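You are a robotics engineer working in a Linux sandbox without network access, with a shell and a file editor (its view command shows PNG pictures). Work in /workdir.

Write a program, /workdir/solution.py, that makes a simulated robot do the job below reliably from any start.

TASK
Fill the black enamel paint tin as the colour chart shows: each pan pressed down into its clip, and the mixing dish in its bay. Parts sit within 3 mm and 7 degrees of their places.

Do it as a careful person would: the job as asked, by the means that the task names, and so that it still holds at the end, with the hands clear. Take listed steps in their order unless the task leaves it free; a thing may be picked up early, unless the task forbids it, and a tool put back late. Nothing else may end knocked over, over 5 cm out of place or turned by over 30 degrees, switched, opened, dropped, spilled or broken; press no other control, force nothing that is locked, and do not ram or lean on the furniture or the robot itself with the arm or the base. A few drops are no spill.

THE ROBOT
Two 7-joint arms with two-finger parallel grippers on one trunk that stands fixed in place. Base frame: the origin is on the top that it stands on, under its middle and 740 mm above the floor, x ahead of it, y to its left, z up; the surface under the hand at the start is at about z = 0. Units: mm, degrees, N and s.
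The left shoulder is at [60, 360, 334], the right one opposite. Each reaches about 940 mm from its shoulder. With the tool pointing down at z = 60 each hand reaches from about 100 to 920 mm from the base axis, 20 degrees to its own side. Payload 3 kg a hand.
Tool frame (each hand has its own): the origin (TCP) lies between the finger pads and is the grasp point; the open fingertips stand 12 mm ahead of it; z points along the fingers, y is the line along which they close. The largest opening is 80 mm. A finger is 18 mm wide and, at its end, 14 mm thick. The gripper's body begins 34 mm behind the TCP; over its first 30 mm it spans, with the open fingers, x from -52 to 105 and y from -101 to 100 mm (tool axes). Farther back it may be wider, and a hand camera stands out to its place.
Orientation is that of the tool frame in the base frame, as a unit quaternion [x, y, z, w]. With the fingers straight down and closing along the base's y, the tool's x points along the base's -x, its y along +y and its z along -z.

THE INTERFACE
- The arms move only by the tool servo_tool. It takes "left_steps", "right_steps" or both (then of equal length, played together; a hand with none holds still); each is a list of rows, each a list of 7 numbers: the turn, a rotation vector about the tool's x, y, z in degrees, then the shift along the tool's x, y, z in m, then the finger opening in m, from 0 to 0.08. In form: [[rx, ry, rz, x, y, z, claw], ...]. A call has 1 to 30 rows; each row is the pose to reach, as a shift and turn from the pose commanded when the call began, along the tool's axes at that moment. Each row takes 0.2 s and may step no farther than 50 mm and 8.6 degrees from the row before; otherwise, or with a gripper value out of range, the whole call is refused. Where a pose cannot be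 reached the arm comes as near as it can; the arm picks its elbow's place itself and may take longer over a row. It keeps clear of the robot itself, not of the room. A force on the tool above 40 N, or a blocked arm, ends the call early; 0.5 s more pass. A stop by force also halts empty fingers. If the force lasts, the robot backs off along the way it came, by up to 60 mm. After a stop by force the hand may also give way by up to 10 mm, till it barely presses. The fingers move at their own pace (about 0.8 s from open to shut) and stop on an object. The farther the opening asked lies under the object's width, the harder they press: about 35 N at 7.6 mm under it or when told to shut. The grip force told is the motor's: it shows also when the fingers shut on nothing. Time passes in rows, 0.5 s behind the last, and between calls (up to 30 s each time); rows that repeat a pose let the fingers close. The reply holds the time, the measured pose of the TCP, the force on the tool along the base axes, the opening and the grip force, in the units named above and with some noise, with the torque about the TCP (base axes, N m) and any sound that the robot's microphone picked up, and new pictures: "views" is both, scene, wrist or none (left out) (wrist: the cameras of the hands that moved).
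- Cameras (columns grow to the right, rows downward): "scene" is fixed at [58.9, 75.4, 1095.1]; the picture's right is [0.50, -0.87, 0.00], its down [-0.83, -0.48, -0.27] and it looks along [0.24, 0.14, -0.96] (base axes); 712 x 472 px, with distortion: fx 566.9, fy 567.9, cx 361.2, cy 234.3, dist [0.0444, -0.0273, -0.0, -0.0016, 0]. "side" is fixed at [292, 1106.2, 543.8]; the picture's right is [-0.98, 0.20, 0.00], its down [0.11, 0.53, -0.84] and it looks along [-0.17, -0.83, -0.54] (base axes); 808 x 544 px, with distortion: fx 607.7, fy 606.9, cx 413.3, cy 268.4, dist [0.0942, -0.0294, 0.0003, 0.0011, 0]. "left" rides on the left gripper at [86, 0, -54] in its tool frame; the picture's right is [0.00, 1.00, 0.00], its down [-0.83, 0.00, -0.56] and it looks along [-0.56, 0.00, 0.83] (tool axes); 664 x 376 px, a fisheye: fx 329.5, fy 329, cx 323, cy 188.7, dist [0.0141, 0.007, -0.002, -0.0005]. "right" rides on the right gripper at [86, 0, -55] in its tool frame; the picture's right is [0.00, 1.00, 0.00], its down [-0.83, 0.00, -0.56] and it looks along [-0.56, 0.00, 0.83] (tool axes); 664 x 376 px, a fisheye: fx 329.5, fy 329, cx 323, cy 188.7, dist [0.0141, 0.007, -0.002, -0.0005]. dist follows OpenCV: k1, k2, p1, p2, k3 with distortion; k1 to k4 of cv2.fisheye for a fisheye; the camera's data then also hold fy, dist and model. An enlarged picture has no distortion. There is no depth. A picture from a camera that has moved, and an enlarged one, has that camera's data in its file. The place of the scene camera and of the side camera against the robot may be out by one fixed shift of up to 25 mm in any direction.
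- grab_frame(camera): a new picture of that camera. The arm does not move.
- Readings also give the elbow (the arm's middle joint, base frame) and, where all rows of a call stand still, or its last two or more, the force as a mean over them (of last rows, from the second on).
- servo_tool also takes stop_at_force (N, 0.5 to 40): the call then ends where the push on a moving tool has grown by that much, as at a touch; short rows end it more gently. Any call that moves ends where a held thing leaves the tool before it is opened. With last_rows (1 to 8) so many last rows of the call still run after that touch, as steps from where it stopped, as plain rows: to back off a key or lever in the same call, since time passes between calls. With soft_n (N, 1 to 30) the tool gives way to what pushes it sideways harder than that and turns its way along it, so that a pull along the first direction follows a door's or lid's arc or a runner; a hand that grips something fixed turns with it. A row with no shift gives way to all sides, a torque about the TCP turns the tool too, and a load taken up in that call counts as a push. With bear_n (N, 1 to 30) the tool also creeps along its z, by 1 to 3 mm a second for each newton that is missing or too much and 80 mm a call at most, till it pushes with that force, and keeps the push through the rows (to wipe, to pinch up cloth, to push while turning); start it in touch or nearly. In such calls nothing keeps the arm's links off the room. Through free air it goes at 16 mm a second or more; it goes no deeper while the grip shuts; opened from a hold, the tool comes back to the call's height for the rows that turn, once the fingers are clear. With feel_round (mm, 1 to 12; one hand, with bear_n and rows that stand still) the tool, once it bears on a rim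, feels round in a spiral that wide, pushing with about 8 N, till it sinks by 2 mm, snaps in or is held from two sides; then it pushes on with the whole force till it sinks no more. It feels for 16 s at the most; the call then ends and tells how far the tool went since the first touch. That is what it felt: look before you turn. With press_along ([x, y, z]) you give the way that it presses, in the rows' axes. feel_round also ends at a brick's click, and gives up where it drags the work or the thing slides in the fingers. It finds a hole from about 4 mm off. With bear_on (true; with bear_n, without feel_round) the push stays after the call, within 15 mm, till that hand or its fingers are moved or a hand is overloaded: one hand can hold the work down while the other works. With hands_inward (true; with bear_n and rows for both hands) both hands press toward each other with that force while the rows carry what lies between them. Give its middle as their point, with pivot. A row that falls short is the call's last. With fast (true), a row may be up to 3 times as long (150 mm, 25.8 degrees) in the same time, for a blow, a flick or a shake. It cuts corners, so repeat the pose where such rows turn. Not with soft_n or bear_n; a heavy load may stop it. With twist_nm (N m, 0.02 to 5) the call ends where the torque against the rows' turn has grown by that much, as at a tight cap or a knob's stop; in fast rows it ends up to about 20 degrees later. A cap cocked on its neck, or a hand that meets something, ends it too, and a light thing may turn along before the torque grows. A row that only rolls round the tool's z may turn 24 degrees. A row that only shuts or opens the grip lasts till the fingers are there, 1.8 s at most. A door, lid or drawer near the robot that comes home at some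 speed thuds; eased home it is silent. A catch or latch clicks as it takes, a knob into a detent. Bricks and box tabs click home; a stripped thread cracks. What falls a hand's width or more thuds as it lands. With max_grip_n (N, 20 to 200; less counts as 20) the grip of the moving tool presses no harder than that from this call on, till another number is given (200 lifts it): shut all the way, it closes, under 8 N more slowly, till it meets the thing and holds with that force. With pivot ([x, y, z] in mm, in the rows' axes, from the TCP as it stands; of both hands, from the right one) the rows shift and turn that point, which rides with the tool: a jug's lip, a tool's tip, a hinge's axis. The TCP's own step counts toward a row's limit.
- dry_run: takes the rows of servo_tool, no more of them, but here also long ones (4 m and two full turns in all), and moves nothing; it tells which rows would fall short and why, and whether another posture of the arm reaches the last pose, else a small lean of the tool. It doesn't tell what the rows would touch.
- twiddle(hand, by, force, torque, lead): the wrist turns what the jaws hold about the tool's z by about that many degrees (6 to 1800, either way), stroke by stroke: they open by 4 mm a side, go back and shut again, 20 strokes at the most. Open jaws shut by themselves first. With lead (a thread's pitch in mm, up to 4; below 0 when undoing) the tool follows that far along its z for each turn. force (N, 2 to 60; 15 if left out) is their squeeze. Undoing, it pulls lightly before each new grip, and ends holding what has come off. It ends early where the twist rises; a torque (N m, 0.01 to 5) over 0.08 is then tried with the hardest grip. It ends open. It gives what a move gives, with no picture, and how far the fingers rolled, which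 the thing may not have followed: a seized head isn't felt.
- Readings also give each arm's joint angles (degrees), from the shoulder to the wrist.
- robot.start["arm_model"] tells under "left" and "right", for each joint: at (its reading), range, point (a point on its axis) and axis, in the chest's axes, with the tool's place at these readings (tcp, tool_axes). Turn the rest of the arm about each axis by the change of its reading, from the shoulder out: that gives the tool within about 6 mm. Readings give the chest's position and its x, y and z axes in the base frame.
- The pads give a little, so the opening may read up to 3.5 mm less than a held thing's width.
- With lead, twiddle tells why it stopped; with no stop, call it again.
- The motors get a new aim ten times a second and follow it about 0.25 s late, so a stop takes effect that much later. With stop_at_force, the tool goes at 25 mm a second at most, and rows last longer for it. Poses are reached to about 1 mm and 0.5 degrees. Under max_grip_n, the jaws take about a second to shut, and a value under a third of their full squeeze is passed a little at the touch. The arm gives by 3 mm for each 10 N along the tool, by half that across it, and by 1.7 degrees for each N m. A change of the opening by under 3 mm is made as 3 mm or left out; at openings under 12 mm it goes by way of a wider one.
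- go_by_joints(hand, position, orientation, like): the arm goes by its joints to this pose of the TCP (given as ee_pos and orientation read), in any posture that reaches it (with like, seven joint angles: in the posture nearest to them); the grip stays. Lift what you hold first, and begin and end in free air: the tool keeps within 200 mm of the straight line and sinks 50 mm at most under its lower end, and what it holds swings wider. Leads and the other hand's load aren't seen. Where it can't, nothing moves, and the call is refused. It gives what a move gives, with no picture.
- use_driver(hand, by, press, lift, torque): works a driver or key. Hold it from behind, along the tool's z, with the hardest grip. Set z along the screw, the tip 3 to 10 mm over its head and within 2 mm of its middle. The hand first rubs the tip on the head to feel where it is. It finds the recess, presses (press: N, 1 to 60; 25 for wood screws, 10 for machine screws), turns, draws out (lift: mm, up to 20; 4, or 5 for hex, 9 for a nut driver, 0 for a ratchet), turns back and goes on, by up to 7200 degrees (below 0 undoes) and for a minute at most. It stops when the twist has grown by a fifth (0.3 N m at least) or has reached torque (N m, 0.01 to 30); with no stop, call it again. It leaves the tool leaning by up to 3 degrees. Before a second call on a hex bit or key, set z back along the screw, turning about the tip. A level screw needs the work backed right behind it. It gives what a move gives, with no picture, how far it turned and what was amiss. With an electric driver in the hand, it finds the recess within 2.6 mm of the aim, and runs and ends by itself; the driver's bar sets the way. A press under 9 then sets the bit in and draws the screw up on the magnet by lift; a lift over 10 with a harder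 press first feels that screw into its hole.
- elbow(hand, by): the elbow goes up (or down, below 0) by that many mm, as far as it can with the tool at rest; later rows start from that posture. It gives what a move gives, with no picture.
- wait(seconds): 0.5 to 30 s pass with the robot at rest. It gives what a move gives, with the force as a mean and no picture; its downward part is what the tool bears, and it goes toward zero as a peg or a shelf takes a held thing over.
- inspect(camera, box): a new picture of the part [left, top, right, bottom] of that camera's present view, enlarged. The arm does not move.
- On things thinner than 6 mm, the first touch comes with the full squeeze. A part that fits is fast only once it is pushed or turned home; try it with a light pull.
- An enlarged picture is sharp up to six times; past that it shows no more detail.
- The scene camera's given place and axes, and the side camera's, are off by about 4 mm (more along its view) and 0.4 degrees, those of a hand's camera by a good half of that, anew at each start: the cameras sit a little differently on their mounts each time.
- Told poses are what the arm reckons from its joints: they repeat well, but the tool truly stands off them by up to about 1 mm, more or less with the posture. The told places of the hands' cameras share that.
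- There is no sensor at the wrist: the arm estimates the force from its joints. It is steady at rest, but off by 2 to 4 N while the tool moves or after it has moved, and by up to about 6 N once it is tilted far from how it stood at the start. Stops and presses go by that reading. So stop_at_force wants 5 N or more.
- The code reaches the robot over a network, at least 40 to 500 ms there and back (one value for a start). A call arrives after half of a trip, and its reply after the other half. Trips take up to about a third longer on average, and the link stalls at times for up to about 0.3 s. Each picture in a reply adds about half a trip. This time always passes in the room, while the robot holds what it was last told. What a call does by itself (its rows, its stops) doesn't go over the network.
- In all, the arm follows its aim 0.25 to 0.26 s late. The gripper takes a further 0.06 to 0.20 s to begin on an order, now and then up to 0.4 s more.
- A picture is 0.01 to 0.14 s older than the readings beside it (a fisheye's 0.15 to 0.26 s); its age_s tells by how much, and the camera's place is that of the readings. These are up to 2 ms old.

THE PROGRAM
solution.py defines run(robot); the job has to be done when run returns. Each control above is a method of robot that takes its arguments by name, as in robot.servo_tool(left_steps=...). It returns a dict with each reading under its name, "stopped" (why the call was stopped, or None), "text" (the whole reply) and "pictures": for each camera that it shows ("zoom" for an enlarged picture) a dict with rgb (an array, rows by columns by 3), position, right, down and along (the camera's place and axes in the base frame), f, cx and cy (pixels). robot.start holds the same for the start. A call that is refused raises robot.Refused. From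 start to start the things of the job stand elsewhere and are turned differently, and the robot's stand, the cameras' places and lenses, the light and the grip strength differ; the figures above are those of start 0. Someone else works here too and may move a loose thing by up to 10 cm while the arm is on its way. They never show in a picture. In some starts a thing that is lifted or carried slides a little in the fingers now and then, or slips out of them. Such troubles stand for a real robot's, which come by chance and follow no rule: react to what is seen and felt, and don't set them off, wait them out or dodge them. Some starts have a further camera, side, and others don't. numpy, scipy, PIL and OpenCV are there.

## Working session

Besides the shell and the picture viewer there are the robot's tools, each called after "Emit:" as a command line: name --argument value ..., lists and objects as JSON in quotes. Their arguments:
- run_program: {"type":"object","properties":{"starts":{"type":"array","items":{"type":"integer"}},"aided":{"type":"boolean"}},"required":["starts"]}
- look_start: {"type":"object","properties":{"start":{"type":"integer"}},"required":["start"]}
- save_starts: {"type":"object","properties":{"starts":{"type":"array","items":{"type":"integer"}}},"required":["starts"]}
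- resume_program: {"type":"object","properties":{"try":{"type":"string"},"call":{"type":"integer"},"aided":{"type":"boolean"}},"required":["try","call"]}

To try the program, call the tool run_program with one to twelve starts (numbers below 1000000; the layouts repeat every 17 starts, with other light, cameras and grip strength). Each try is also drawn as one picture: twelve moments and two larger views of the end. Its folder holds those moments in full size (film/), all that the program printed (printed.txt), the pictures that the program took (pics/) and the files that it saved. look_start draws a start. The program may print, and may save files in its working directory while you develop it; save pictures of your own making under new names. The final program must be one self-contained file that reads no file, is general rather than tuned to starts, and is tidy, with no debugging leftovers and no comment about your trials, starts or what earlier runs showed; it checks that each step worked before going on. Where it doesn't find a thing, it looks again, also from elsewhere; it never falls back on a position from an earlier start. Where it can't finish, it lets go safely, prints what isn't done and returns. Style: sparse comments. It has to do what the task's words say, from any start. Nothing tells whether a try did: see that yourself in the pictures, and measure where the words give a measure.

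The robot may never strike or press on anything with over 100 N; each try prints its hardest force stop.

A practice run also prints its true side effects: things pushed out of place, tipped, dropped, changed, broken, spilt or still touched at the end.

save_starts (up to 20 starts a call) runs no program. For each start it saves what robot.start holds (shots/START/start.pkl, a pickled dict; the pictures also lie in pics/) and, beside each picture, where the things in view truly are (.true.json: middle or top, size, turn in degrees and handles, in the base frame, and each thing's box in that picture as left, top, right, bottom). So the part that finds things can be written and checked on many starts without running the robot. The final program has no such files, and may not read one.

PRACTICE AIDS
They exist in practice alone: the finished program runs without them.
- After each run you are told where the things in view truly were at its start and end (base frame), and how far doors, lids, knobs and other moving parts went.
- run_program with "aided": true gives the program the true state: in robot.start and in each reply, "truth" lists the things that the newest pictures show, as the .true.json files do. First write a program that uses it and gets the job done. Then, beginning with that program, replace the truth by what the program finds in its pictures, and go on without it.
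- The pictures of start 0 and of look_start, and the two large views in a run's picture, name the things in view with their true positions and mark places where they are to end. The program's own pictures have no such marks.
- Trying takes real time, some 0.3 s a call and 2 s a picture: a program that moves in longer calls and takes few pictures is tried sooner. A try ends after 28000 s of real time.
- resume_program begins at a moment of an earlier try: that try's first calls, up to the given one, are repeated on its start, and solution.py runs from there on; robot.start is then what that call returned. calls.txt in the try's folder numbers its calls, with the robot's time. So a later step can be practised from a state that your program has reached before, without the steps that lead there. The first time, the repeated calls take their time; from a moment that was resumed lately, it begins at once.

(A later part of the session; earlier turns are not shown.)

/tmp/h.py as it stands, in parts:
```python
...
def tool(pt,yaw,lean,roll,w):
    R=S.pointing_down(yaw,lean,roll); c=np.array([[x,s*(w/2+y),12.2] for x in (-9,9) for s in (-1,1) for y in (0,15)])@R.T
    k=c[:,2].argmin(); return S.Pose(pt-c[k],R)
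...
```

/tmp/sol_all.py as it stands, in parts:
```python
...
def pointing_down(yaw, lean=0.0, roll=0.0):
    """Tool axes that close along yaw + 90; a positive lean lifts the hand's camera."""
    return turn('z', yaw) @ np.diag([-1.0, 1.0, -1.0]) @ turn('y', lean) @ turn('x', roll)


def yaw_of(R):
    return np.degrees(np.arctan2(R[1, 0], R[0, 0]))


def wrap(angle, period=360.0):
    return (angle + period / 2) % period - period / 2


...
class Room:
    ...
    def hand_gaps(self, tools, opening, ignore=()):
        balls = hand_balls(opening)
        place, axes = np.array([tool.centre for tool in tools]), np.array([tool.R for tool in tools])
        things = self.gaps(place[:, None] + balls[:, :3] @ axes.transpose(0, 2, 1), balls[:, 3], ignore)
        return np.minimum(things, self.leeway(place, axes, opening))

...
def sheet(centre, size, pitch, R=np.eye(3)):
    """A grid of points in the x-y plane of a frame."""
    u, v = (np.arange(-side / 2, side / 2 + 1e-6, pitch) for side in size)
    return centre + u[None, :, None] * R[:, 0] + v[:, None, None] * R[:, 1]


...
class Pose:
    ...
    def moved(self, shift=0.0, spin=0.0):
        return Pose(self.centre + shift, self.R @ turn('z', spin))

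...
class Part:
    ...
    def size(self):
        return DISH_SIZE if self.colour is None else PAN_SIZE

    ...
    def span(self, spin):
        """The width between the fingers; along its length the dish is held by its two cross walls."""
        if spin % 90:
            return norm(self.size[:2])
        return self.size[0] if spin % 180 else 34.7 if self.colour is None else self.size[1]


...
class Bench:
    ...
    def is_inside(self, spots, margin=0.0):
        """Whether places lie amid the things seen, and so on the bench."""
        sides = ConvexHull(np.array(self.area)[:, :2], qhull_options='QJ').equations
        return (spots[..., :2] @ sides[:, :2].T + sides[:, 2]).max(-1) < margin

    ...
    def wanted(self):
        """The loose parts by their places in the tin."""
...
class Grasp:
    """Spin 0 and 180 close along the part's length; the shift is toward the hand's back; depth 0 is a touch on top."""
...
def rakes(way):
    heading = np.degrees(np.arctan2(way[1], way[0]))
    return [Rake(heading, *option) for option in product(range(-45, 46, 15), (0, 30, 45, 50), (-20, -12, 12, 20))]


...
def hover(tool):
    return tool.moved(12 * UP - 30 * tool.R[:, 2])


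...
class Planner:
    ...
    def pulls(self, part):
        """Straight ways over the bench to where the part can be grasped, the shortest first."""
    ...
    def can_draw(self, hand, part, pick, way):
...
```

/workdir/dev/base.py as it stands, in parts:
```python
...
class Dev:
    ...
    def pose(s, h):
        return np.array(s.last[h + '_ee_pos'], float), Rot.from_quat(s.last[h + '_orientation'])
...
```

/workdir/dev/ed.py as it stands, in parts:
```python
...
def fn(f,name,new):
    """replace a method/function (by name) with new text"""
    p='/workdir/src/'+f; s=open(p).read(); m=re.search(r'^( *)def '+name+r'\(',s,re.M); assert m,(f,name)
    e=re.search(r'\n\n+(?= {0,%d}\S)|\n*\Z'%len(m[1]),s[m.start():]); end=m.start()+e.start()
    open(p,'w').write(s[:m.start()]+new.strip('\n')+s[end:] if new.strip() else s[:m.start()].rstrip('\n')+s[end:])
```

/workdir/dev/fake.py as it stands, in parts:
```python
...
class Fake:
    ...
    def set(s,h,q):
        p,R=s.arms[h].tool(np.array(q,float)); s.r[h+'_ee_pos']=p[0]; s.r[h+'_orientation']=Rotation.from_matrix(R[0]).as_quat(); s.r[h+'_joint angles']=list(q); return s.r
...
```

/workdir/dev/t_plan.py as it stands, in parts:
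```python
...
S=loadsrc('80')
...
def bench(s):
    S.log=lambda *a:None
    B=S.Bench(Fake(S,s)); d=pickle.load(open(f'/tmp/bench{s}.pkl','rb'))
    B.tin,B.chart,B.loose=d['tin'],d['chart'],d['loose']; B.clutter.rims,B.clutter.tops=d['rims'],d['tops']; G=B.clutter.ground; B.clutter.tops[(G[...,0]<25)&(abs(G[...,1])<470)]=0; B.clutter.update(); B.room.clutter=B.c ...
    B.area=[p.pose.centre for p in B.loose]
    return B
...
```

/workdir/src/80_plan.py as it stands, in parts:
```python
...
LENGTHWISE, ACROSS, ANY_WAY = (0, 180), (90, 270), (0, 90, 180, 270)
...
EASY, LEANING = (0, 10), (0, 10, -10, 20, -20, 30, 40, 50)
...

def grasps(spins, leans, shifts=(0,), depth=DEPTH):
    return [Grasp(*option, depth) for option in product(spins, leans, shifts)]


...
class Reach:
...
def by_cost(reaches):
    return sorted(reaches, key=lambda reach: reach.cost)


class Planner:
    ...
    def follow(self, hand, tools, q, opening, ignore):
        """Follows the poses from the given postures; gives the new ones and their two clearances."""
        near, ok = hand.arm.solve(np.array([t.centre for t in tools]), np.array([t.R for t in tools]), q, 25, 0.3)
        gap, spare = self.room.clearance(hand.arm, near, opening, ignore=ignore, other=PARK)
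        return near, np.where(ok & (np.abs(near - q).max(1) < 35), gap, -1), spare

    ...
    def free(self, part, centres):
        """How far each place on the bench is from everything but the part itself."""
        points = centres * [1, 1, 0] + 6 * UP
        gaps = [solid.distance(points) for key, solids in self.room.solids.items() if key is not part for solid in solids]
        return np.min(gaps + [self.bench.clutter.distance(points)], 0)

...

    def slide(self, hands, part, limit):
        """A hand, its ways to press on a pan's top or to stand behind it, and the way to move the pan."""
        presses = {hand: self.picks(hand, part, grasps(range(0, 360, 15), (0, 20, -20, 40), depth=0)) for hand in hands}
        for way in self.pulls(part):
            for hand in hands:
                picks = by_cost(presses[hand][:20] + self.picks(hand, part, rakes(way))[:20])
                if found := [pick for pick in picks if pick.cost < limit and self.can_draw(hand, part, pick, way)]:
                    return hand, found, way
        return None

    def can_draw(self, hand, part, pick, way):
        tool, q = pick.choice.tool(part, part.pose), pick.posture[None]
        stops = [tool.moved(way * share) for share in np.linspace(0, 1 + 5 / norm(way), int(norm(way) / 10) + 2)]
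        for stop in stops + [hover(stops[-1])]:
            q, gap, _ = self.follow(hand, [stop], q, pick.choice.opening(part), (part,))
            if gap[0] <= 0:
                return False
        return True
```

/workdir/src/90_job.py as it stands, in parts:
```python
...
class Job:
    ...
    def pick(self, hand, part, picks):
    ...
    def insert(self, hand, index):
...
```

View /workdir/v/t.png

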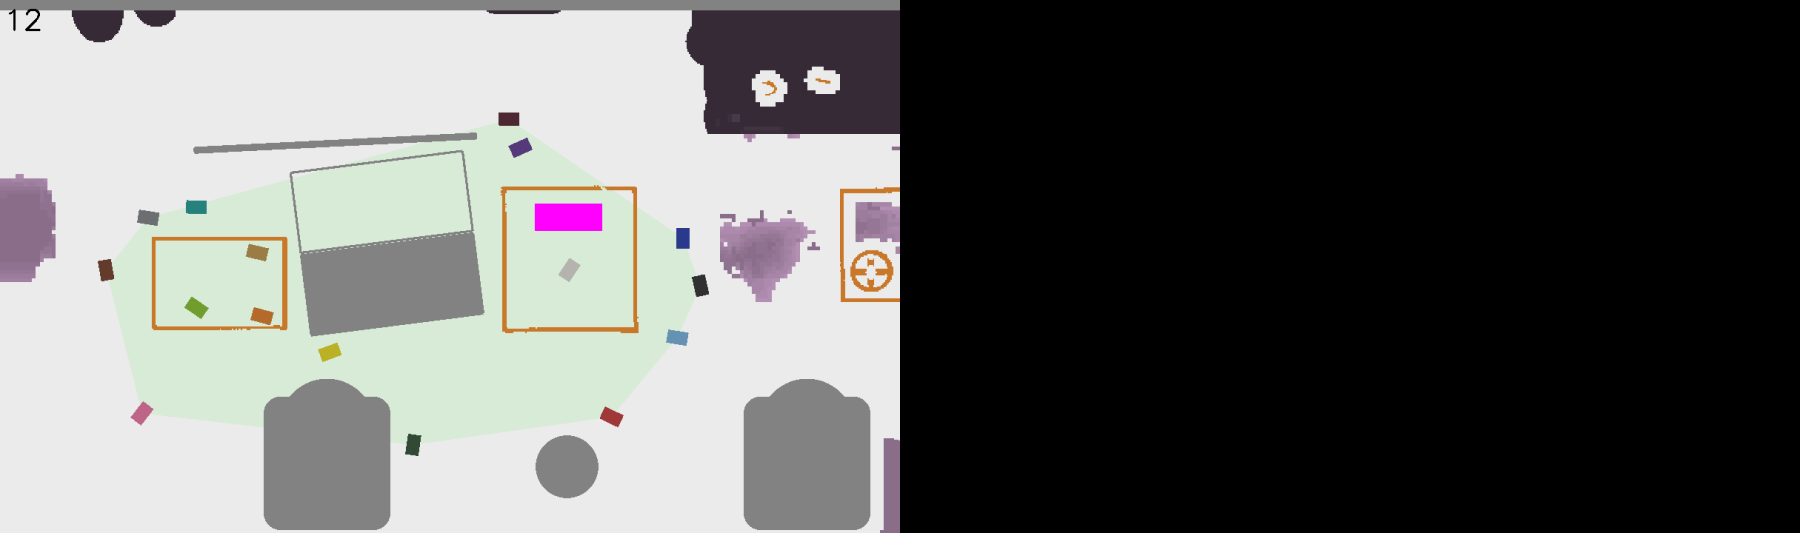

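```bash
cd /workdir && cat > /tmp/g.py <<'E'
import sys; sys.path.insert(0,'/workdir/dev')
from t_plan import *
B=bench(12); P=S.Planner(B)
p=B.wanted()[0]
for way in P.pulls(p):
    print('way',way.round())
    for h in B.hands.values():
        opts=S.rakes(way)
        tools=[o.tool(p,p.pose) for o in opts]
        g=B.room.hand_gaps(tools,80,(p,)); g2=B.room.hand_gaps([S.hover(t) for t in tools],80,(p,))
        k=np.argsort(-np.minimum(g,g2))[:5]
        print(h.name,[(opts[i],g[i].round(1),g2[i].round(1)) for i in k])
        picks=P.picks(h,p,opts)
        for x in picks[:6]:
            print('  ',round(x.cost),x.choice,P.can_draw(h,p,x,way))
E
python3 /tmp/g.py; cat /tmp/h.py
```

```text
way [  -0. -105.    0.]
right [(Rake(heading=np.float64(-90.00000000000001), skew=45, lean=45, roll=12, shift=0.0), np.float64(3.6), np.float64(11.7)), (Rake(heading=np.float64(-90.00000000000001), skew=45, lean=50, roll=12, shift=0.0), np.float64(3.4), np.float64(14.3)), (Rake(heading=np.float64(-90.00000000000001), skew=45, lean=50, roll=20, shift=0.0), np.float64(3.1), np.float64(10.8)), (Rake(heading=np.float64(-90.00000000000001), skew=30, lean=50, roll=20, shift=0.0), np.float64(1.8), np.float64(17.4)), (Rake(heading=np.float64(-90.00000000000001), skew=0, lean=50, roll=20, shift=0.0), np.float64(-0.9), np.float64(16.0))]
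left [(Rake(heading=np.float64(-90.00000000000001), skew=45, lean=45, roll=12, shift=0.0), np.float64(3.6), np.float64(11.7)), (Rake(heading=np.float64(-90.00000000000001), skew=45, lean=50, roll=12, shift=0.0), np.float64(3.4), np.float64(14.3)), (Rake(heading=np.float64(-90.00000000000001), skew=45, lean=50, roll=20, shift=0.0), np.float64(3.1), np.float64(10.8)), (Rake(heading=np.float64(-90.00000000000001), skew=30, lean=50, roll=20, shift=0.0), np.float64(1.8), np.float64(17.4)), (Rake(heading=np.float64(-90.00000000000001), skew=0, lean=50, roll=20, shift=0.0), np.float64(-0.9), np.float64(16.0))]
   44 Rake(heading=np.float64(-90.00000000000001), skew=30, lean=50, roll=20, shift=0.0) False
   44 Rake(heading=np.float64(-90.00000000000001), skew=30, lean=50, roll=20, shift=0.0) False
   45 Rake(heading=np.float64(-90.00000000000001), skew=30, lean=50, roll=20, shift=0.0) False
   46 Rake(heading=np.float64(-90.00000000000001), skew=30, lean=50, roll=20, shift=0.0) False
   47 Rake(heading=np.float64(-90.00000000000001), skew=30, lean=50, roll=20, shift=0.0) False
import sys; sys.path.insert(0,'dev')
from t_plan import *
from itertools import product
B=bench(12); P=S.Planner(B); p=B.wanted()[0]
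G=B.clutter.ground; B.clutter.tops[(G[...,0]<20)&(abs(G[...,1])<450)]=0; B.clutter.update()
def tool(pt,yaw,lean,roll,w):
    R=S.pointing_down(yaw,lean,roll); c=np.array([[x,s*(w/2+y),12.2] for x in (-9,9) for s in (-1,1) for y in (0,15)])@R.T
    k=c[:,2].argmin(); return S.Pose(pt-c[k],R)
for pt in ((172,380,5),(172,356,5),(172,334,5),(172,300,5),(156,356,5),(158,368,5)):
  for w in (80,40):
    opts=list(product(range(-90,91,15),(20,30,40,45,50,55),(-30,-20,-12,12,20,30)))
    T=[tool(np.array(pt,float),*o,w) for o in opts]; g=B.room.hand_gaps(T,w,(p,)); ok=np.flatnonzero(g>0); txt=''
    for h in B.hands.values():
        r=P.reaches(h,[T[i] for i in ok],w,(p,)) if len(ok) else []
        if r: txt+=f' {h.name[0]} {[(round(x.cost),*opts[ok[x.choice]]) for x in r[:2]]}'
    print(pt,w,len(ok),[(*opts[i],round(float(g[i]),1)) for i in np.argsort(-g)[:2]],txt)
```

```bash
cd /workdir && cat > /tmp/g.py <<'E'
import sys; sys.path.insert(0,'/workdir/dev')
from t_plan import *
from dataclasses import dataclass
from itertools import product
turn,UP,Pose,PAD=S.turn,S.UP,S.Pose,S.PAD
@dataclass(frozen=True)
class Rake:
    heading: float
    skew: float
    lean: float
    roll: float
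    shift: float = 0.0
    def tool(self, part, pose):
        way = turn('z', self.heading)
        face = S.pointing_down(0, self.lean, self.roll)[:, 1]
        R = S.pointing_down(self.heading + self.skew - np.degrees(np.arctan2(face[1], face[0])), self.lean, self.roll)
        finger = np.concatenate([PAD + [0, y * np.sign(self.roll), 0] for y in (40, 55)]) @ R.T @ way
        height = 2.5 - finger[:, 2].min()
        finger = finger[finger[:, 2] + height < part.size[2]]
        front = finger[finger[:, 0] > finger[:, 0].max() - 7.5]
        behind = np.abs(way[:, 0] @ pose.R) @ part.size / 2 + 4
        return Pose(pose.centre + way @ [-behind - finger[:, 0].max(), self.shift - front[:, 1].mean(), height], R)
    def opening(self, part): return 80
    def cost(self): return 8 + (self.lean / 15) ** 2 + (S.wrap(self.skew,180) / 10) ** 2
B=bench(12); P=S.Planner(B)
p=B.wanted()[0]
for heading,d in ((-90,105),(-100,105),(-80,105),(90,105),(100,105),(110,120)):
    way=turn('z',heading)[:,0]*d
    print('way',way.round())
    opts=[Rake(heading,s+f,l,r) for s,f,l,r in product(range(-40,41,10),(0,180),(0,30,40,45,50),(-30,-20,-12,12,20,30))]
    for h in B.hands.values():
        picks=P.picks(h,p,opts); seen=set(); n=0
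        for x in picks:
            if x.choice in seen: continue
            seen.add(x.choice); c=x.choice
            ok=P.can_draw(h,p,x,way)
            t=c.tool(p,p.pose); g=B.room.hand_gaps([t.moved(way*s) for s in np.linspace(0,1.04,9)],80,(p,))
            print('  ',h.name,round(x.cost),c.skew,c.lean,c.roll,ok,g.round(1)); n+=1
            if n>5: break
E
python3 /tmp/g.py
```

```text
way [   0. -105.   -0.]
   right 28 160 40 -12 False [  2.4  -1.2  -7.  -11.3 -13.9 -14.3 -12.4  -8.5  -3.8]
   right 32 150 45 -20 False [ 2.5  2.5 -0.5 -3.5 -4.5 -3.5 -0.6  2.5  2.5]
   right 37 160 45 -20 False [ 0.1 -0.2 -4.6 -7.  -7.5 -5.8 -2.3  2.4  2.5]
   right 38 160 45 -12 False [ 0.   0.5  0.6 -3.3 -5.3 -5.4 -3.4 -0.7  1.2]
   right 39 150 40 -20 False [  1.1  -5.3 -10.  -12.7 -13.3 -12.5  -9.7  -5.    1.5]
   left 36 200 50 30 False [ 1.9 -1.4 -2.8 -4.2 -5.6 -8.4 -6.6 -5.4 -4.9]
   left 38 170 45 -12 False [  1.9  -1.1  -6.4 -10.  -11.4 -10.7  -8.4  -6.   -2.4]
   left 51 160 45 -12 False [ 0.   0.5  0.6 -3.3 -5.3 -5.4 -3.4 -0.7  1.2]
   left 51 150 45 -20 False [ 2.5  2.5 -0.5 -3.5 -4.5 -3.5 -0.6  2.5  2.5]
   left 51 160 45 -20 False [ 0.1 -0.2 -4.6 -7.  -7.5 -5.8 -2.3  2.4  2.5]
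way [ -18. -103.   -0.]
   right 27 170 40 -12 False [  1.   -0.3  -8.  -14.4 -19.3 -22.  -22.2 -20.1 -17.8]
   right 29 160 40 -20 False [  2.1  -2.7  -9.4 -14.3 -17.1 -18.6 -17.8 -14.8 -10.2]
   right 31 160 45 -20 False [ 1.3  2.5  0.1 -5.  -8.2 -9.5 -8.6 -5.7 -1.2]
   right 37 180 40 -12 False [  0.4  -8.1 -15.9 -22.  -26.  -27.6 -27.5 -27.3 -24.9]
   right 37 150 50 -20 True [1.6 1.6 1.6 1.6 1.6 1.6 1.6 1.6 1.6]
   right 38 150 45 -20 False [ 0.8  2.2  2.5 -1.1 -4.5 -6.3 -6.  -3.8  0.3]
   left 42 210 50 30 False [ 1.5  0.4 -3.4 -5.4 -5.4 -3.9 -1.5 -0.3 -1.4]
   left 43 210 50 20 False [ 1.6 -0.9 -2.9 -3.  -1.1  0.7  1.6 -0.7 -1.7]
   left 46 150 50 -20 True [1.6 1.6 1.6 1.6 1.6 1.6 1.6 1.6 1.6]
   left 46 160 45 -20 False [ 1.3  2.5  0.1 -5.  -8.2 -9.5 -8.6 -5.7 -1.2]
   left 52 150 50 -30 False [ 0.1  1.   1.5  0.1 -1.5 -1.2  1.1  2.5  2.5]
   left 58 150 45 -20 False [ 0.8  2.2  2.5 -1.1 -4.5 -6.3 -6.  -3.8  0.3]
way [  18. -103.   -0.]
   right 37 150 40 -12 False [ 1.8 -3.7 -7.4 -9.4 -9.6 -7.8 -3.9 -1.4  2.4]
   right 41 150 45 -12 False [ 0.3  0.2  0.4 -1.3 -1.   1.2  1.  -0.7  2.4]
   right 44 150 45 -20 False [ 0.3 -3.2 -5.4 -5.6 -3.7  0.   1.5  1.   0.5]
   right 48 140 45 -12 False [ 0.2 -1.6 -0.7  2.4  2.4  2.4 -1.   2.4  2.4]
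   right 56 160 45 -12 False [ 2.1 -2.5 -5.7 -6.9 -6.1 -3.3  1.3 -1.   1.1]
   left 41 160 45 -12 False [ 2.1 -2.5 -5.7 -6.9 -6.1 -3.3  1.3 -1.   1.1]
   left 44 170 50 -12 False [ 0.  -0.5 -4.7 -4.4 -4.9 -0.7 -0.7 -0.7 -0.7]
   left 58 150 45 -12 False [ 0.3  0.2  0.4 -1.3 -1.   1.2  1.  -0.7  2.4]
   left 58 150 45 -20 False [ 0.3 -3.2 -5.4 -5.6 -3.7  0.   1.5  1.   0.5]
   left 69 140 45 -12 False [ 0.2 -1.6 -0.7  2.4  2.4  2.4 -1.   2.4  2.4]
way [  0. 105.   0.]
   right 25 10 45 12 False [  2.   -2.7  -7.6 -10.6 -11.4 -10.2  -7.7  -5.2  -1.1]
   right 26 20 40 12 False [  2.4  -3.   -8.3 -12.2 -14.2 -14.  -11.6  -7.1  -2.5]
   right 30 20 45 12 False [ 1.9  1.7 -0.6 -4.  -5.6 -5.1 -2.6 -1.4  0.3]
   right 46 -40 50 -20 False [  1.4   0.8   1.6  -0.   -5.5  -9.1 -10.8 -10.3  -7.7]
   left 37 10 45 12 False [  2.   -2.7  -7.6 -10.6 -11.4 -10.2  -7.7  -5.2  -1.1]
   left 41 20 45 12 False [ 1.9  1.7 -0.6 -4.  -5.6 -5.1 -2.6 -1.4  0.3]
   left 44 20 40 12 False [  2.4  -3.   -8.3 -12.2 -14.2 -14.  -11.6  -7.1  -2.5]
   left 47 30 45 20 False [ 2.3  1.9 -1.5 -3.9 -4.4 -2.9  0.5  2.5  2.5]
   left 50 30 45 12 False [ 1.2  1.2  1.2  1.9  0.1 -0.7  1.4  2.4  2.4]
   left 52 -40 50 -20 False [  1.4   0.8   1.6  -0.   -5.5  -9.1 -10.8 -10.3  -7.7]
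way [-18. 103.   0.]
   right 24 0 45 12 False [  1.9  -2.6  -9.3 -14.3 -17.2 -17.9 -17.8 -17.4 -14.6]
   right 30 20 30 12 False [  1.7  -6.2 -15.5 -23.6 -27.6 -30.4 -32.  -30.7 -27.6]
   right 33 10 45 12 False [  0.9   1.   -2.1  -7.6 -11.2 -12.7 -12.   -9.7  -7.4]
   right 44 -40 50 -20 False [  1.6   0.7  -0.5   0.2  -2.   -5.7  -9.5 -11.8 -11.9]
   right 46 -40 50 -30 False [ 1.4 -1.5 -4.4 -5.4 -4.4 -4.5 -8.5 -8.9 -8.9]
   left 36 0 45 12 False [  1.9  -2.6  -9.3 -14.3 -17.2 -17.9 -17.8 -17.4 -14.6]
   left 41 10 45 12 False [  0.9   1.   -2.1  -7.6 -11.2 -12.7 -12.   -9.7  -7.4]
   left 41 20 45 12 False [ 2.   1.6  1.3 -0.5 -4.5 -6.6 -6.7 -4.7 -0.9]
   left 44 20 45 20 False [ 1.1  1.8 -1.3 -5.8 -8.3 -8.8 -7.2 -3.5  1.1]
   left 46 20 40 12 False [  2.4   2.4  -2.2  -8.1 -12.5 -15.2 -15.6 -13.8  -9.8]
   left 46 20 40 20 False [  2.5  -4.8 -10.8 -14.9 -17.2 -17.9 -16.4 -12.6  -7.9]
way [-41. 113.   0.]
   right 25 10 30 12 False [  2.4  -9.  -21.1 -27.9 -36.5 -41.8 -43.  -40.7 -37.8]
   right 28 -10 40 12 False [  0.7 -10.8 -20.9 -28.9 -34.  -36.7 -38.9 -37.7 -32.6]
   right 32 -10 45 12 False [  0.3  -2.8 -12.4 -20.  -25.  -27.8 -30.2 -29.7 -25.6]
   left 38 10 45 12 False [  1.7   2.1   0.6  -7.5 -13.4 -16.7 -17.  -14.6 -11.9]
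   left 41 10 40 12 False [  2.4   2.4  -6.9 -15.2 -21.7 -25.5 -26.  -23.6 -20.9]
   left 41 10 45 20 False [  0.9   2.5  -5.4 -11.9 -16.  -17.1 -15.3 -12.6  -8.9]
   left 41 20 45 12 False [  2.4   2.4   2.4  -1.1  -6.4 -10.2 -11.4  -9.7  -5.4]
   left 42 10 40 20 False [  2.5  -6.2 -14.7 -20.6 -25.1 -26.3 -24.2 -21.7 -17.4]
   left 43 -10 45 12 False [  0.3  -2.8 -12.4 -20.  -25.  -27.8 -30.2 -29.7 -25.6]
```

```bash
cd /workdir && cat > /tmp/g2.py <<'E'
import sys; sys.path.insert(0,'/workdir/dev')
from t_plan import *
from itertools import product
B=bench(12); P=S.Planner(B); p=B.wanted()[0]
for depth in (5.2,4,3):
  for shifts in ((0,),(-4,4),(-7,7),(-10,10)):
    opts=[S.Grasp(s,l,sh,depth) for s in range(-60,61,5) for l in np.arange(35,57,2.5) for sh in shifts]
    T=[o.tool(p,p.pose) for o in opts]
    g=np.array([B.room.hand_gaps([t],o.opening(p),(p,))[0] for t,o in zip(T,opts)])
    k=np.argsort(-g)[:4]
    print(depth,[(opts[i].spin,float(opts[i].lean),opts[i].shift,round(float(g[i]),1)) for i in k])
E
python3 /tmp/g2.py
```

```text
5.2 [(25, 55.0, 0, -3.4), (20, 55.0, 0, -3.8), (30, 55.0, 0, -4.6), (-30, 52.5, 0, -5.1)]
5.2 [(20, 55.0, 4, -2.2), (20, 52.5, 4, -3.8), (25, 55.0, 4, -3.9), (-20, 50.0, 4, -4.0)]
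5.2 [(-20, 50.0, 7, -1.8), (-15, 50.0, 7, -1.8), (-10, 50.0, 7, -2.2), (20, 52.5, 7, -2.3)]
5.2 [(-20, 50.0, 10, -1.8), (-40, 50.0, 10, -1.8), (-15, 50.0, 10, -2.0), (-45, 50.0, 10, -2.1)]
4 [(20, 55.0, 0, -2.9), (25, 55.0, 0, -3.8), (-20, 52.5, 0, -3.9), (-15, 52.5, 0, -3.9)]
4 [(20, 55.0, 4, -1.9), (25, 55.0, 4, -3.4), (30, 55.0, 4, -3.5), (20, 52.5, 4, -3.6)]
4 [(-20, 50.0, 7, -0.9), (-15, 50.0, 7, -1.2), (-25, 50.0, 7, -1.5), (-10, 50.0, 7, -2.1)]
4 [(-20, 50.0, 10, -0.6), (-15, 50.0, 10, -1.0), (-10, 50.0, 10, -1.5), (-40, 50.0, 10, -1.7)]
3 [(20, 55.0, 0, -2.7), (-20, 52.5, 0, -2.9), (-15, 52.5, 0, -2.9), (-25, 52.5, 0, -3.3)]
3 [(20, 55.0, 4, -1.8), (25, 55.0, 4, -2.5), (-50, 52.5, 4, -2.9), (-45, 52.5, 4, -2.9)]
3 [(-20, 50.0, 7, -0.8), (-15, 50.0, 7, -1.0), (-25, 50.0, 7, -1.4), (25, 52.5, 7, -1.8)]
3 [(-15, 50.0, 10, -0.1), (-20, 50.0, 10, -0.4), (-10, 50.0, 10, -0.5), (-35, 50.0, 10, -1.2)]
```

```bash
cd /workdir && cat dev/ed.py && cp -r src /tmp/src_bak1 && python3 - <<'E'
import sys; sys.path.insert(0,'dev')
from ed import *
import re
s=open('src/80_plan.py').read()
a=s.index('@dataclass(frozen=True)\nclass Rake'); b=s.index('def grasps(')
s=s[:a]+'''@dataclass(frozen=True)
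class Rake:
    """The lower finger of the wide open, rolled hand stands flat behind a pan, to push it toward one of its sides."""
    side: float
    skew: float
    lean: float
    roll: float
    shift: float = 0.0

    def tool(self, part, pose):
        way, face = pose.moved(spin=self.side).R, pointing_down(0, self.lean, self.roll)[:, [1]]
        R = pointing_down(yaw_of(way) + self.skew - yaw_of(face), self.lean, self.roll)
        finger = np.concatenate([PAD + [0, y * np.sign(self.roll), 0] for y in (40, 55)]) @ R.T @ way
        height = 2.5 - finger[:, 2].min()
        finger = finger[finger[:, 2] + height < part.size[2]]
        front = finger[finger[:, 0] > finger[:, 0].max() - 4]
        behind = part.span(self.side + 90) / 2 + 4 + finger[:, 0].max()
        return Pose(pose.centre + way @ [-behind, self.shift - front[:, 1].mean(), height], R)

    def opening(self, part):
        return 80

    def cost(self):
        return 8 + (self.lean / 15) ** 2 + abs(wrap(self.skew, 180)) / 2


def rakes(side):
    return [Rake(side, *option) for option in product((-10, 0, 10, 170, 180, 190), (0, 30, 40, 45, 50),
                                                      (-30, -20, -12, 12, 20, 30))]


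def arc(pose, heading, bend, count):
    """Poses 15 mm apart, from a pose on along a heading in its own frame."""
    poses = [pose]
    for _ in range(count):
        poses.append(poses[-1].moved(poses[-1].R @ turn('z', heading + bend / 2)[:, 0] * 15, bend))
    return poses


'''+s[b:]
open('src/80_plan.py','w').write(s)
fn('80_plan.py','pulls','''    def pulls(self, part, bends):
        """Ways over the bench to where the part can be grasped, with their headings, the shortest first."""
        edge = sheet(np.zeros(3), part.size[:2], part.size[0] / 4).reshape(-1, 3)
        least = min(self.free(part, part.pose(edge)).min() - 0.5, 3)
        for count in (1, 2, 3, 5, 7, 9):
            found = []
            for heading, bend in product(np.arange(0, 360, 22.5), bends):
                way = arc(part.pose, heading, bend, count)
                if (self.free(part, np.array([pose(edge) for pose in way])).min() > least
                        and self.bench.is_inside(way[-1].centre, 25)):
                    picks = [self.picks(hand, part, grasps(ANY_WAY, LEANING), way[-1]) for hand in self.bench.hands.values()]
                    found += by_cost(Reach(own[0].cost, (heading, way), None) for own in picks if own)[:1]
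            yield from (pull.choice for pull in by_cost(found)[:4] if pull.cost < 20)
''')
fn('80_plan.py','slide','''    def slide(self, hands, part, limit):
        """A hand, its ways to press on a pan's top or to stand behind it, and the poses that the pan is to pass."""
        presses = {hand: self.picks(hand, part, grasps(range(0, 360, 15), (0, 20, -20, 40), depth=0)) for hand in hands}
        for heading, way in self.pulls(part, (0, -2, 2, -4, 4) if limit > 60 else (0,)):
            side = heading - wrap(heading, 90)
            for hand in hands:
                pushes = self.picks(hand, part, rakes(side)) if abs(heading - side) < 30 else []
                picks = by_cost(presses[hand][:20] + pushes[:30])
                if found := [pick for pick in picks if pick.cost < limit and self.can_draw(hand, part, pick, way)]:
                    return hand, found, way
        return None
''')
fn('80_plan.py','can_draw','''    def can_draw(self, hand, part, pick, way):
        stops, q = [pick.choice.tool(part, pose) for pose in way], pick.posture[None]
        for stop in stops + [hover(stops[-1])]:
            q, gap, _ = self.follow(hand, [stop], q, pick.choice.opening(part), (part,))
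            if gap[0] <= 0:
                return False
        return True
''')
E
sed -i 's/txt+=f. PULL {e and (e\[2\]\[:2\].round().tolist(),/txt+=f'"'"' PULL {e and (e[2][-1].centre[:2].round().tolist(),round(S.wrap(S.yaw_of(e[2][-1].R)-S.yaw_of(e[2][0].R))),/' dev/t_plan.py; grep -n PULL dev/t_plan.py; time python3 dev/t_plan.py "(12,2)"
```

```text
import re
def sub(f,a,b):
    p='/workdir/src/'+f; s=open(p).read(); assert s.count(a)>=1,(f,a[:60]); open(p,'w').write(s.replace(a,b))
def fn(f,name,new):
    """replace a method/function (by name) with new text"""
    p='/workdir/src/'+f; s=open(p).read(); m=re.search(r'^( *)def '+name+r'\(',s,re.M); assert m,(f,name)
    e=re.search(r'\n\n+(?= {0,%d}\S)|\n*\Z'%len(m[1]),s[m.start():]); end=m.start()+e.start()
    open(p,'w').write(s[:m.start()]+new.strip('\n')+s[end:] if new.strip() else s[:m.start()].rstrip('\n')+s[end:])
32:            txt+=f' PULL {e and (e[2][-1].centre[:2].round().tolist(),round(S.wrap(S.yaw_of(e[2][-1].R)-S.yaw_of(e[2][0].R))),e[0].name,round(e[1][0].cost),e[1][0].choice)}'
12 23 lemon[172. 356.]:None PULL None; forest[ 33. 231.]:None STAGE r15/0,-20,-4
2 28 orange[ 76. 467.]:None STAGE l52/315,55,4 PULL None; forest[79. 35.]:r58/0,40,-3 STAGE r15/270,40,0; ochre[112. 236.]:None STAGE l26/90,50,0 PULL ([125.0, 229.0], 2, 'right', 39, Rake(side=np.float64(180.0), skew=-10, lean=40, roll=-12, shift=0.0)); white[ 256. -254.]:None STAGE l3/270,-10,0
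real	0m28.833s
user	0m51.267s
sys	0m0.564s
```

```bash
cd /workdir && cat > /tmp/g.py <<'E'
import sys; sys.path.insert(0,'/workdir/dev')
from t_plan import *
from itertools import product
B=bench(12); P=S.Planner(B)
p=B.wanted()[0]
for side in (90,270):
  for h in B.hands.values():
    picks=P.picks(h,p,S.rakes(side)); seen={}
    for x in picks: seen.setdefault(x.choice,round(x.cost))
    print(side,h.name,[(c.skew,c.lean,c.roll,v) for c,v in seen.items()])
edge = S.sheet(np.zeros(3), p.size[:2], p.size[0] / 4).reshape(-1, 3)
for side,heading in ((90,90),(90,67.5),(270,270),(270,247.5)):
  for bend in (0,-2,2,-4,4,-6,6,-7.5,7.5):
    way=S.arc(p.pose,heading,bend,9)
    fr=[P.free(p,w(edge)).min().round() for w in way]
    if min(fr)<3: continue
    opts=S.rakes(side)
    g=np.array([B.room.hand_gaps([o.tool(p,w) for o in opts],80,(p,)) for w in way]).min(0)
    k=np.argsort(-g)[:3]
    c=[min([round(x[0].cost) for h in B.hands.values() if (x:=P.picks(h,p,S.grasps(S.ANY_WAY,S.LEANING),way[n]))],default=None) for n in (5,7,9)]
    print(heading,bend,way[-1].centre.round(),min(fr),c,[(opts[i].skew,opts[i].lean,opts[i].roll,float(g[i].round(1))) for i in k])
E
python3 /tmp/g.py
```

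```text
90 right [(10, 30, 12, 29), (-10, 40, 12, 31), (-10, 45, 12, 36)]
90 left [(10, 45, 12, 42), (10, 40, 12, 45), (10, 45, 20, 45), (10, 40, 20, 46), (-10, 45, 12, 47), (-10, 40, 12, 48)]
270 right []
270 left []
90 0 [125. 482.   0.] 14.0 [None, 33, 28] [(10, 50, 30, -6.8), (0, 50, 30, -7.1), (10, 50, 20, -7.8)]
90 -2 [146. 488.   0.] 14.0 [None, 29, 24] [(10, 50, 30, -6.7), (10, 50, 20, -8.5), (-10, 50, -20, -8.9)]
90 2 [106. 473.   0.] 12.0 [None, None, 28] [(10, 50, 12, -6.4), (10, 50, 20, -7.5), (0, 50, -30, -7.6)]
90 -4 [167. 488.   0.] 14.0 [None, 26, 22] [(-10, 50, -20, -8.0), (-10, 50, -12, -8.3), (0, 50, -20, -9.0)]
90 -6 [187. 485.   0.] 3.0 [29, 25, None] [(-10, 50, -12, -7.6), (-10, 50, -20, -7.9), (0, 50, -20, -8.8)]
67.5 0 [177. 491.   0.] 9.0 [None, 24, 21] [(10, 40, 12, -2.5), (10, 45, 30, -2.8), (10, 40, 20, -2.8)]
67.5 2 [156. 489.   0.] 9.0 [None, 24, 22] [(0, 40, 12, -2.3), (10, 40, 12, -2.6), (10, 40, 20, -2.6)]
67.5 4 [136. 484.   0.] 10.0 [None, 30, 23] [(0, 40, 12, -2.2), (10, 40, 12, -2.4), (10, 40, 20, -2.5)]
67.5 6 [118. 474.   0.] 10.0 [36, 27, 26] [(10, 30, 12, -1.7), (10, 40, 20, -1.7), (10, 40, 12, -2.1)]
67.5 7.5 [106. 464.   0.] 3.0 [None, None, 36] [(10, 30, 12, -1.7), (10, 40, 20, -2.0), (0, 40, 20, -2.1)]
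270 -2 [198. 224.   0.] 6.0 [8, 5, 5] [(170, 50, -12, -6.5), (190, 50, 12, -6.7), (170, 50, -30, -6.7)]
270 -4 [177. 223.   0.] 12.0 [7, 5, 5] [(180, 50, 30, -5.9), (170, 50, -12, -6.2), (190, 50, 12, -6.7)]
270 -6 [156. 226.   0.] 13.0 [9, 5, 5] [(180, 50, 30, -6.9), (190, 50, 30, -7.3), (190, 50, 20, -7.5)]
270 -7.5 [142. 232.   0.] 14.0 [20, 7, 7] [(190, 50, 12, -6.7), (170, 50, -12, -6.9), (190, 50, 30, -7.3)]
247.5 0 [166. 221.   0.] 14.0 [28, 5, 3] [(180, 50, 12, -8.1), (190, 50, 12, -9.4), (180, 50, 20, -10.2)]
247.5 -2 [145. 224.   0.] 14.0 [32, 5, 5] [(190, 50, 12, -6.7), (180, 50, 12, -8.1), (190, 50, 20, -8.6)]
247.5 2 [187. 222.   0.] 13.0 [13, 6, 9] [(180, 50, 12, -8.1), (180, 50, 20, -10.3), (170, 50, 30, -10.5)]
247.5 -4 [126. 231.   0.] 14.0 [None, 29, 6] [(190, 50, 12, -6.7), (180, 50, 12, -8.4), (190, 50, 20, -8.6)]
247.5 -6 [108. 242.   0.] 14.0 [None, None, 31] [(190, 50, 12, -7.7), (180, 50, 12, -8.7), (190, 50, 20, -8.9)]
247.5 -7.5 [ 97. 253.   0.] 4.0 [None, None, None] [(190, 50, 12, -6.9), (180, 50, 30, -10.1), (180, 50, 12, -10.3)]
```

```bash
cd /workdir && cat > /tmp/g.py <<'E'
import sys; sys.path.insert(0,'/workdir/dev')
from t_plan import *
from itertools import product
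from dataclasses import dataclass
turn,UP,Pose,PAD=S.turn,S.UP,S.Pose,S.PAD
B=bench(12); P=S.Planner(B)
p=B.wanted()[0]
@dataclass(frozen=True)
class Touch:
    spin: float
    lean: float
    roll: float
    w: float=80
    shift: float = 0.0
    def tool(self, part, pose):
        R = S.pointing_down(S.yaw_of(pose.R)+self.spin, self.lean, self.roll)
        f=np.concatenate([PAD + [0, (y+self.w/2) * s, 0] for y in (0, 15) for s in (-1,1)]) @ R.T
        tip=f[f[:,2]<f[:,2].min()+0.3].mean(0)
        return Pose(pose.centre+12*UP-tip+turn('z',S.yaw_of(pose.R)+self.spin)[:,0]*self.shift,R)
    def opening(self, part): return self.w
    def cost(self): return 8 + (self.lean / 15) ** 2
for heading,bend,n in ((247.5,0,7),(247.5,-2,7),(270,-4,5),(270,-6,5),(67.5,0,9),(67.5,4,9)):
  way=S.arc(p.pose,heading,bend,n)
  for w in (0,80):
   for lean in (30,35,40,45):
    opts=[Touch(s,lean,r,w,sh) for s,r,sh in product(range(-70,40,5),(0,-12,12,-20,20,-30,30),(0,3))]
    g=np.array([B.room.hand_gaps([o.tool(p,x) for o in opts],w,(p,)) for x in way]).min(0)
    k=np.argsort(-g)[:3]
    print(heading,bend,w,lean,[(opts[i].spin,opts[i].roll,opts[i].shift,float(g[i].round(1))) for i in k])
E
python3 /tmp/g.py
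```

```text
247.5 0 0 30 [(20, -30, 3, -14.0), (20, -30, 0, -15.1), (-70, 30, 3, -18.0)]
247.5 0 0 35 [(20, -30, 3, -9.8), (20, -30, 0, -11.2), (-70, 30, 3, -11.6)]
247.5 0 0 40 [(20, -30, 3, -7.1), (20, -30, 0, -7.1), (-70, 30, 0, -7.3)]
247.5 0 0 45 [(-70, 20, 3, -6.2), (-65, 20, 3, -7.4), (20, -30, 0, -7.7)]
247.5 0 80 30 [(10, 12, 3, -12.4), (5, 12, 3, -13.1), (-65, -12, 3, -13.4)]
247.5 0 80 35 [(-60, -12, 3, -5.4), (5, 12, 3, -6.0), (5, 12, 0, -7.9)]
247.5 0 80 40 [(-55, -12, 3, 0.7), (0, 12, 3, -1.2), (5, 12, 3, -1.4)]
247.5 0 80 45 [(-50, -12, 3, 5.5), (-55, -12, 3, 5.2), (0, 12, 3, 4.9)]
247.5 -2 0 30 [(25, -30, 3, -12.8), (20, -30, 3, -14.0), (20, -30, 0, -15.1)]
247.5 -2 0 35 [(25, -30, 3, -9.5), (20, -30, 3, -10.4), (25, -30, 0, -10.5)]
247.5 -2 0 40 [(-65, 30, 3, -7.1), (-65, 30, 0, -8.5), (-70, 30, 0, -8.7)]
247.5 -2 0 45 [(-70, 20, 3, -6.0), (-65, 20, 3, -7.2), (20, -20, 3, -7.3)]
247.5 -2 80 30 [(10, 12, 3, -10.1), (-60, -12, 3, -11.8), (10, 12, 0, -12.9)]
247.5 -2 80 35 [(-60, -12, 3, -5.3), (5, 12, 3, -6.0), (10, 12, 3, -6.5)]
247.5 -2 80 40 [(-55, -12, 3, 2.3), (5, 12, 3, 1.1), (-55, -12, 0, -0.2)]
247.5 -2 80 45 [(-50, -12, 3, 5.9), (-50, -12, 0, 5.6), (0, 12, 3, 5.0)]
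270 -4 0 30 [(30, -30, 3, -6.5), (35, -30, 3, -7.0), (35, -30, 0, -7.1)]
270 -4 0 35 [(30, -30, 3, -6.7), (25, -30, 3, -6.7), (35, -30, 3, -6.8)]
270 -4 0 40 [(-65, 30, 0, -7.1), (-60, 30, 3, -7.1), (30, -30, 3, -7.1)]
270 -4 0 45 [(-70, 20, 3, -4.7), (30, -20, 3, -4.7), (35, -20, 3, -5.0)]
270 -4 80 30 [(15, 12, 3, -3.8), (-55, -12, 3, -5.2), (-50, -12, 3, -6.3)]
270 -4 80 35 [(15, 12, 3, 0.4), (-50, -12, 3, -0.4), (-55, -12, 3, -1.1)]
270 -4 80 40 [(10, 12, 3, 5.4), (-50, -12, 3, 5.1), (15, 12, 3, 4.2)]
270 -4 80 45 [(-45, -12, 0, 6.3), (-40, -12, 0, 5.8), (-50, -20, 3, 5.2)]
270 -6 0 30 [(35, -30, 3, -7.3), (30, -30, 0, -7.8), (-65, 30, 0, -8.6)]
270 -6 0 35 [(-65, 30, 0, -7.0), (35, -30, 3, -7.4), (-70, 30, 3, -8.4)]
270 -6 0 40 [(-55, 30, 3, -7.1), (-60, 30, 3, -7.1), (-60, 30, 0, -7.1)]
270 -6 0 45 [(-70, 20, 3, -4.7), (30, -20, 3, -4.7), (35, -20, 3, -5.0)]
270 -6 80 30 [(15, 12, 3, -3.8), (-55, -12, 3, -5.2), (-50, -12, 3, -6.3)]
270 -6 80 35 [(15, 12, 3, 0.4), (-50, -12, 3, -0.4), (-55, -12, 3, -1.1)]
270 -6 80 40 [(-50, -12, 3, 6.6), (10, 12, 3, 5.4), (15, 12, 3, 4.2)]
270 -6 80 45 [(-55, -12, 3, 6.4), (-40, -12, 0, 6.3), (-45, -20, 3, 6.3)]
67.5 0 0 30 [(35, -30, 3, -10.0), (35, -30, 0, -11.7), (-60, 30, 3, -12.4)]
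67.5 0 0 35 [(35, -30, 3, -6.8), (35, -30, 0, -7.9), (-65, 30, 3, -8.3)]
67.5 0 0 40 [(35, -30, 3, -7.3), (25, -30, 0, -7.5), (35, -30, 0, -7.6)]
67.5 0 0 45 [(30, -20, 3, -4.9), (35, -20, 3, -5.0), (35, -20, 0, -5.3)]
67.5 0 80 30 [(-50, -12, 3, -8.4), (20, 12, 3, -10.4), (-50, -12, 0, -11.2)]
67.5 0 80 35 [(20, 12, 3, -3.8), (-45, -12, 3, -4.5), (-50, -12, 3, -4.9)]
67.5 0 80 40 [(15, 12, 3, 4.0), (-45, -12, 3, 2.7), (15, 12, 0, 1.3)]
67.5 0 80 45 [(-40, -12, 3, 6.4), (-45, -12, 3, 6.4), (-40, -12, 0, 6.3)]
67.5 4 0 30 [(30, -30, 3, -10.0), (30, -30, 0, -10.0), (-70, 30, 0, -10.2)]
67.5 4 0 35 [(25, -30, 3, -8.9), (25, -30, 0, -9.8), (30, -30, 0, -10.0)]
67.5 4 0 40 [(35, -20, 3, -7.9), (25, -30, 0, -8.8), (-70, 20, 3, -8.9)]
67.5 4 0 45 [(-70, 20, 3, -4.7), (30, -20, 3, -4.7), (35, -20, 3, -5.0)]
67.5 4 80 30 [(-50, -12, 3, -6.3), (-50, -12, 0, -7.6), (20, 12, 3, -7.9)]
67.5 4 80 35 [(-50, -12, 3, -0.4), (15, 12, 3, -0.7), (15, 12, 0, -2.6)]
67.5 4 80 40 [(15, 12, 3, 4.2), (10, 12, 3, 3.9), (-50, -12, 3, 3.8)]
67.5 4 80 45 [(10, 20, 3, 7.3), (10, 12, 0, 6.9), (-40, -12, 3, 6.8)]
```

```bash
cd /workdir && grep -h -E "== (slide|pull)" runs/01[2-6]_start*/log.txt | cut -c1-170 | head -30; ls runs | tail -40 | tr '\n' ' '
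```

```text
== slide 6 left Grasp(spin=0, lean=20, shift=0) 12 [447.5  97.4   0. ] [447.52237896  82.39005055   0.        ]
== slide 0 left Grasp(spin=135, lean=57, shift=0) 34 [163.4 286.9   0. ] [178.35612214 286.86769666   0.        ]
== slide 0 left Grasp(spin=120, lean=50, shift=0) 33 [165.7 288.2   0. ] [180.70688164 288.17588929   0.        ]
== slide 0 right Grasp(spin=330, lean=-20, shift=0) 23 [168.1 285.8   0. ] [181.0896883  278.25970545   0.        ]
== slide 0 right Grasp(spin=300, lean=-20, shift=0) 24 [168.9 284.3   0. ] [181.85137106 276.83439651   0.        ]
== slide 0 right Grasp(spin=0, lean=-20, shift=0) 26 [169.  284.7   0. ] [181.95721398 277.18114907   0.        ]
== slide 0 right Grasp(spin=195, lean=40, shift=0) 29 [168.7 284.6   0. ] [176.20538235 271.58076718   0.        ]
== slide 0 right Grasp(spin=165, lean=40, shift=0) 30 [169.  284.3   0. ] [176.51743146 271.32586093   0.        ]
== slide 0 right Grasp(spin=105, lean=50, shift=0) 31 [168.6 284.4   0. ] [176.13115973 271.37905276   0.        ]
== slide 0 right Grasp(spin=105, lean=50, shift=0) 31 [168.7 284.3   0. ] [194.69901728 269.3109609    0.        ]
== slide 0 right Grasp(spin=120, lean=40, shift=0) 32 [168.6 284.3   0. ] [194.62197258 269.27443369   0.        ]
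== slide 8 left Grasp(spin=315, lean=50, shift=0) 29 [120.6 518.2   0. ] [113.08598762 505.2298115    0.        ]
== slide 8 left Grasp(spin=315, lean=50, shift=0) 28 [119.4 515.4   0. ] [104.3905884 515.4379215   0.       ]
== slide 8 left Grasp(spin=315, lean=50, shift=0) 28 [119.9 513.4   0. ] [127.37676858 500.43416791   0.        ]
== slide 8 left Grasp(spin=315, lean=50, shift=0) 28 [118.8 515.2   0. ] [133.84393575 489.18678004   0.        ]
== slide 8 left Grasp(spin=330, lean=40, shift=0) 28 [124.5 505.3   0. ] [154.50813843 505.2667882    0.        ]
== slide 8 left Grasp(spin=90, lean=-20, shift=0, depth=0) 12 [238.6 555.9   6. ] [ 7.5        12.99038106  0.        ]
== slide 8 left Grasp(spin=90, lean=-20, shift=0, depth=0) 8 [245.9 568.1   6. ] [ 7.5        12.99038106  0.        ]
== slide 8 left Grasp(spin=90, lean=-20, shift=0, depth=0) 6 [253.2 581.7   6. ] [12.99038106  7.5         0.        ]
== slide 8 left Grasp(spin=90, lean=-20, shift=0, depth=0) 5 [266.4 589.    6. ] [15.  0.  0.]
== slide 8 left Grasp(spin=90, lean=-20, shift=0, depth=0) 4 [280.8 588.8   6. ] [15.  0.  0.]
== slide 8 left Grasp(spin=90, lean=-20, shift=0, depth=0) 4 [296.4 589.1   6. ] [  7.5        -12.99038106   0.        ]
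== slide 8 left Grasp(spin=90, lean=-20, shift=0, depth=0) 4 [304.  576.2   6. ] [ 0. 15.  0.]
== slide 8 left Grasp(spin=90, lean=-20, shift=0, depth=0) 3 [304.5 591.6   6. ] [ -0. -15.   0.]
== slide 8 left Grasp(spin=90, lean=-20, shift=0, depth=0) 4 [304.8 576.2   6. ] [ 0. 15.  0.]
== slide 8 left Grasp(spin=90, lean=-20, shift=0, depth=0) 3 [304.8 591.    6. ] [ -0. -15.   0.]
== slide 8 left Grasp(spin=90, lean=-20, shift=0, depth=0) 4 [305.6 575.2   6. ] [ 0. 15.  0.]
== slide 8 left Grasp(spin=90, lean=-20, shift=0, depth=0) 3 [305.6 590.7   6. ] [ -0. -15.   0.]
== slide 8 left Grasp(spin=90, lean=-20, shift=0, depth=0) 4 [306.  575.4   6. ] [ 0. 15.  0.]
== slide 8 left Grasp(spin=90, lean=-20, shift=0, depth=0) 3 [306.  590.6   6. ] [-12.99038106  -7.5          0.        ]
009_start1 009_start11 009_start14 009_start16 009_start2 009_start3 009_start6 009_start7 009_start9 010_start0 011_start14 011_start6 011_start7 011_start9 012_start0 013_start0 014_start0 014_start14 014_start6 014_start9 016_start1 016_start10 016_start11 016_start12 016_start13 016_start14 016_start15 016_start2 016_start3 016_start4 016_start5 016_start8 017_start0 017_start1 017_start2 017_start3 017_start4 017_start5 017_start6 017_start7 
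```

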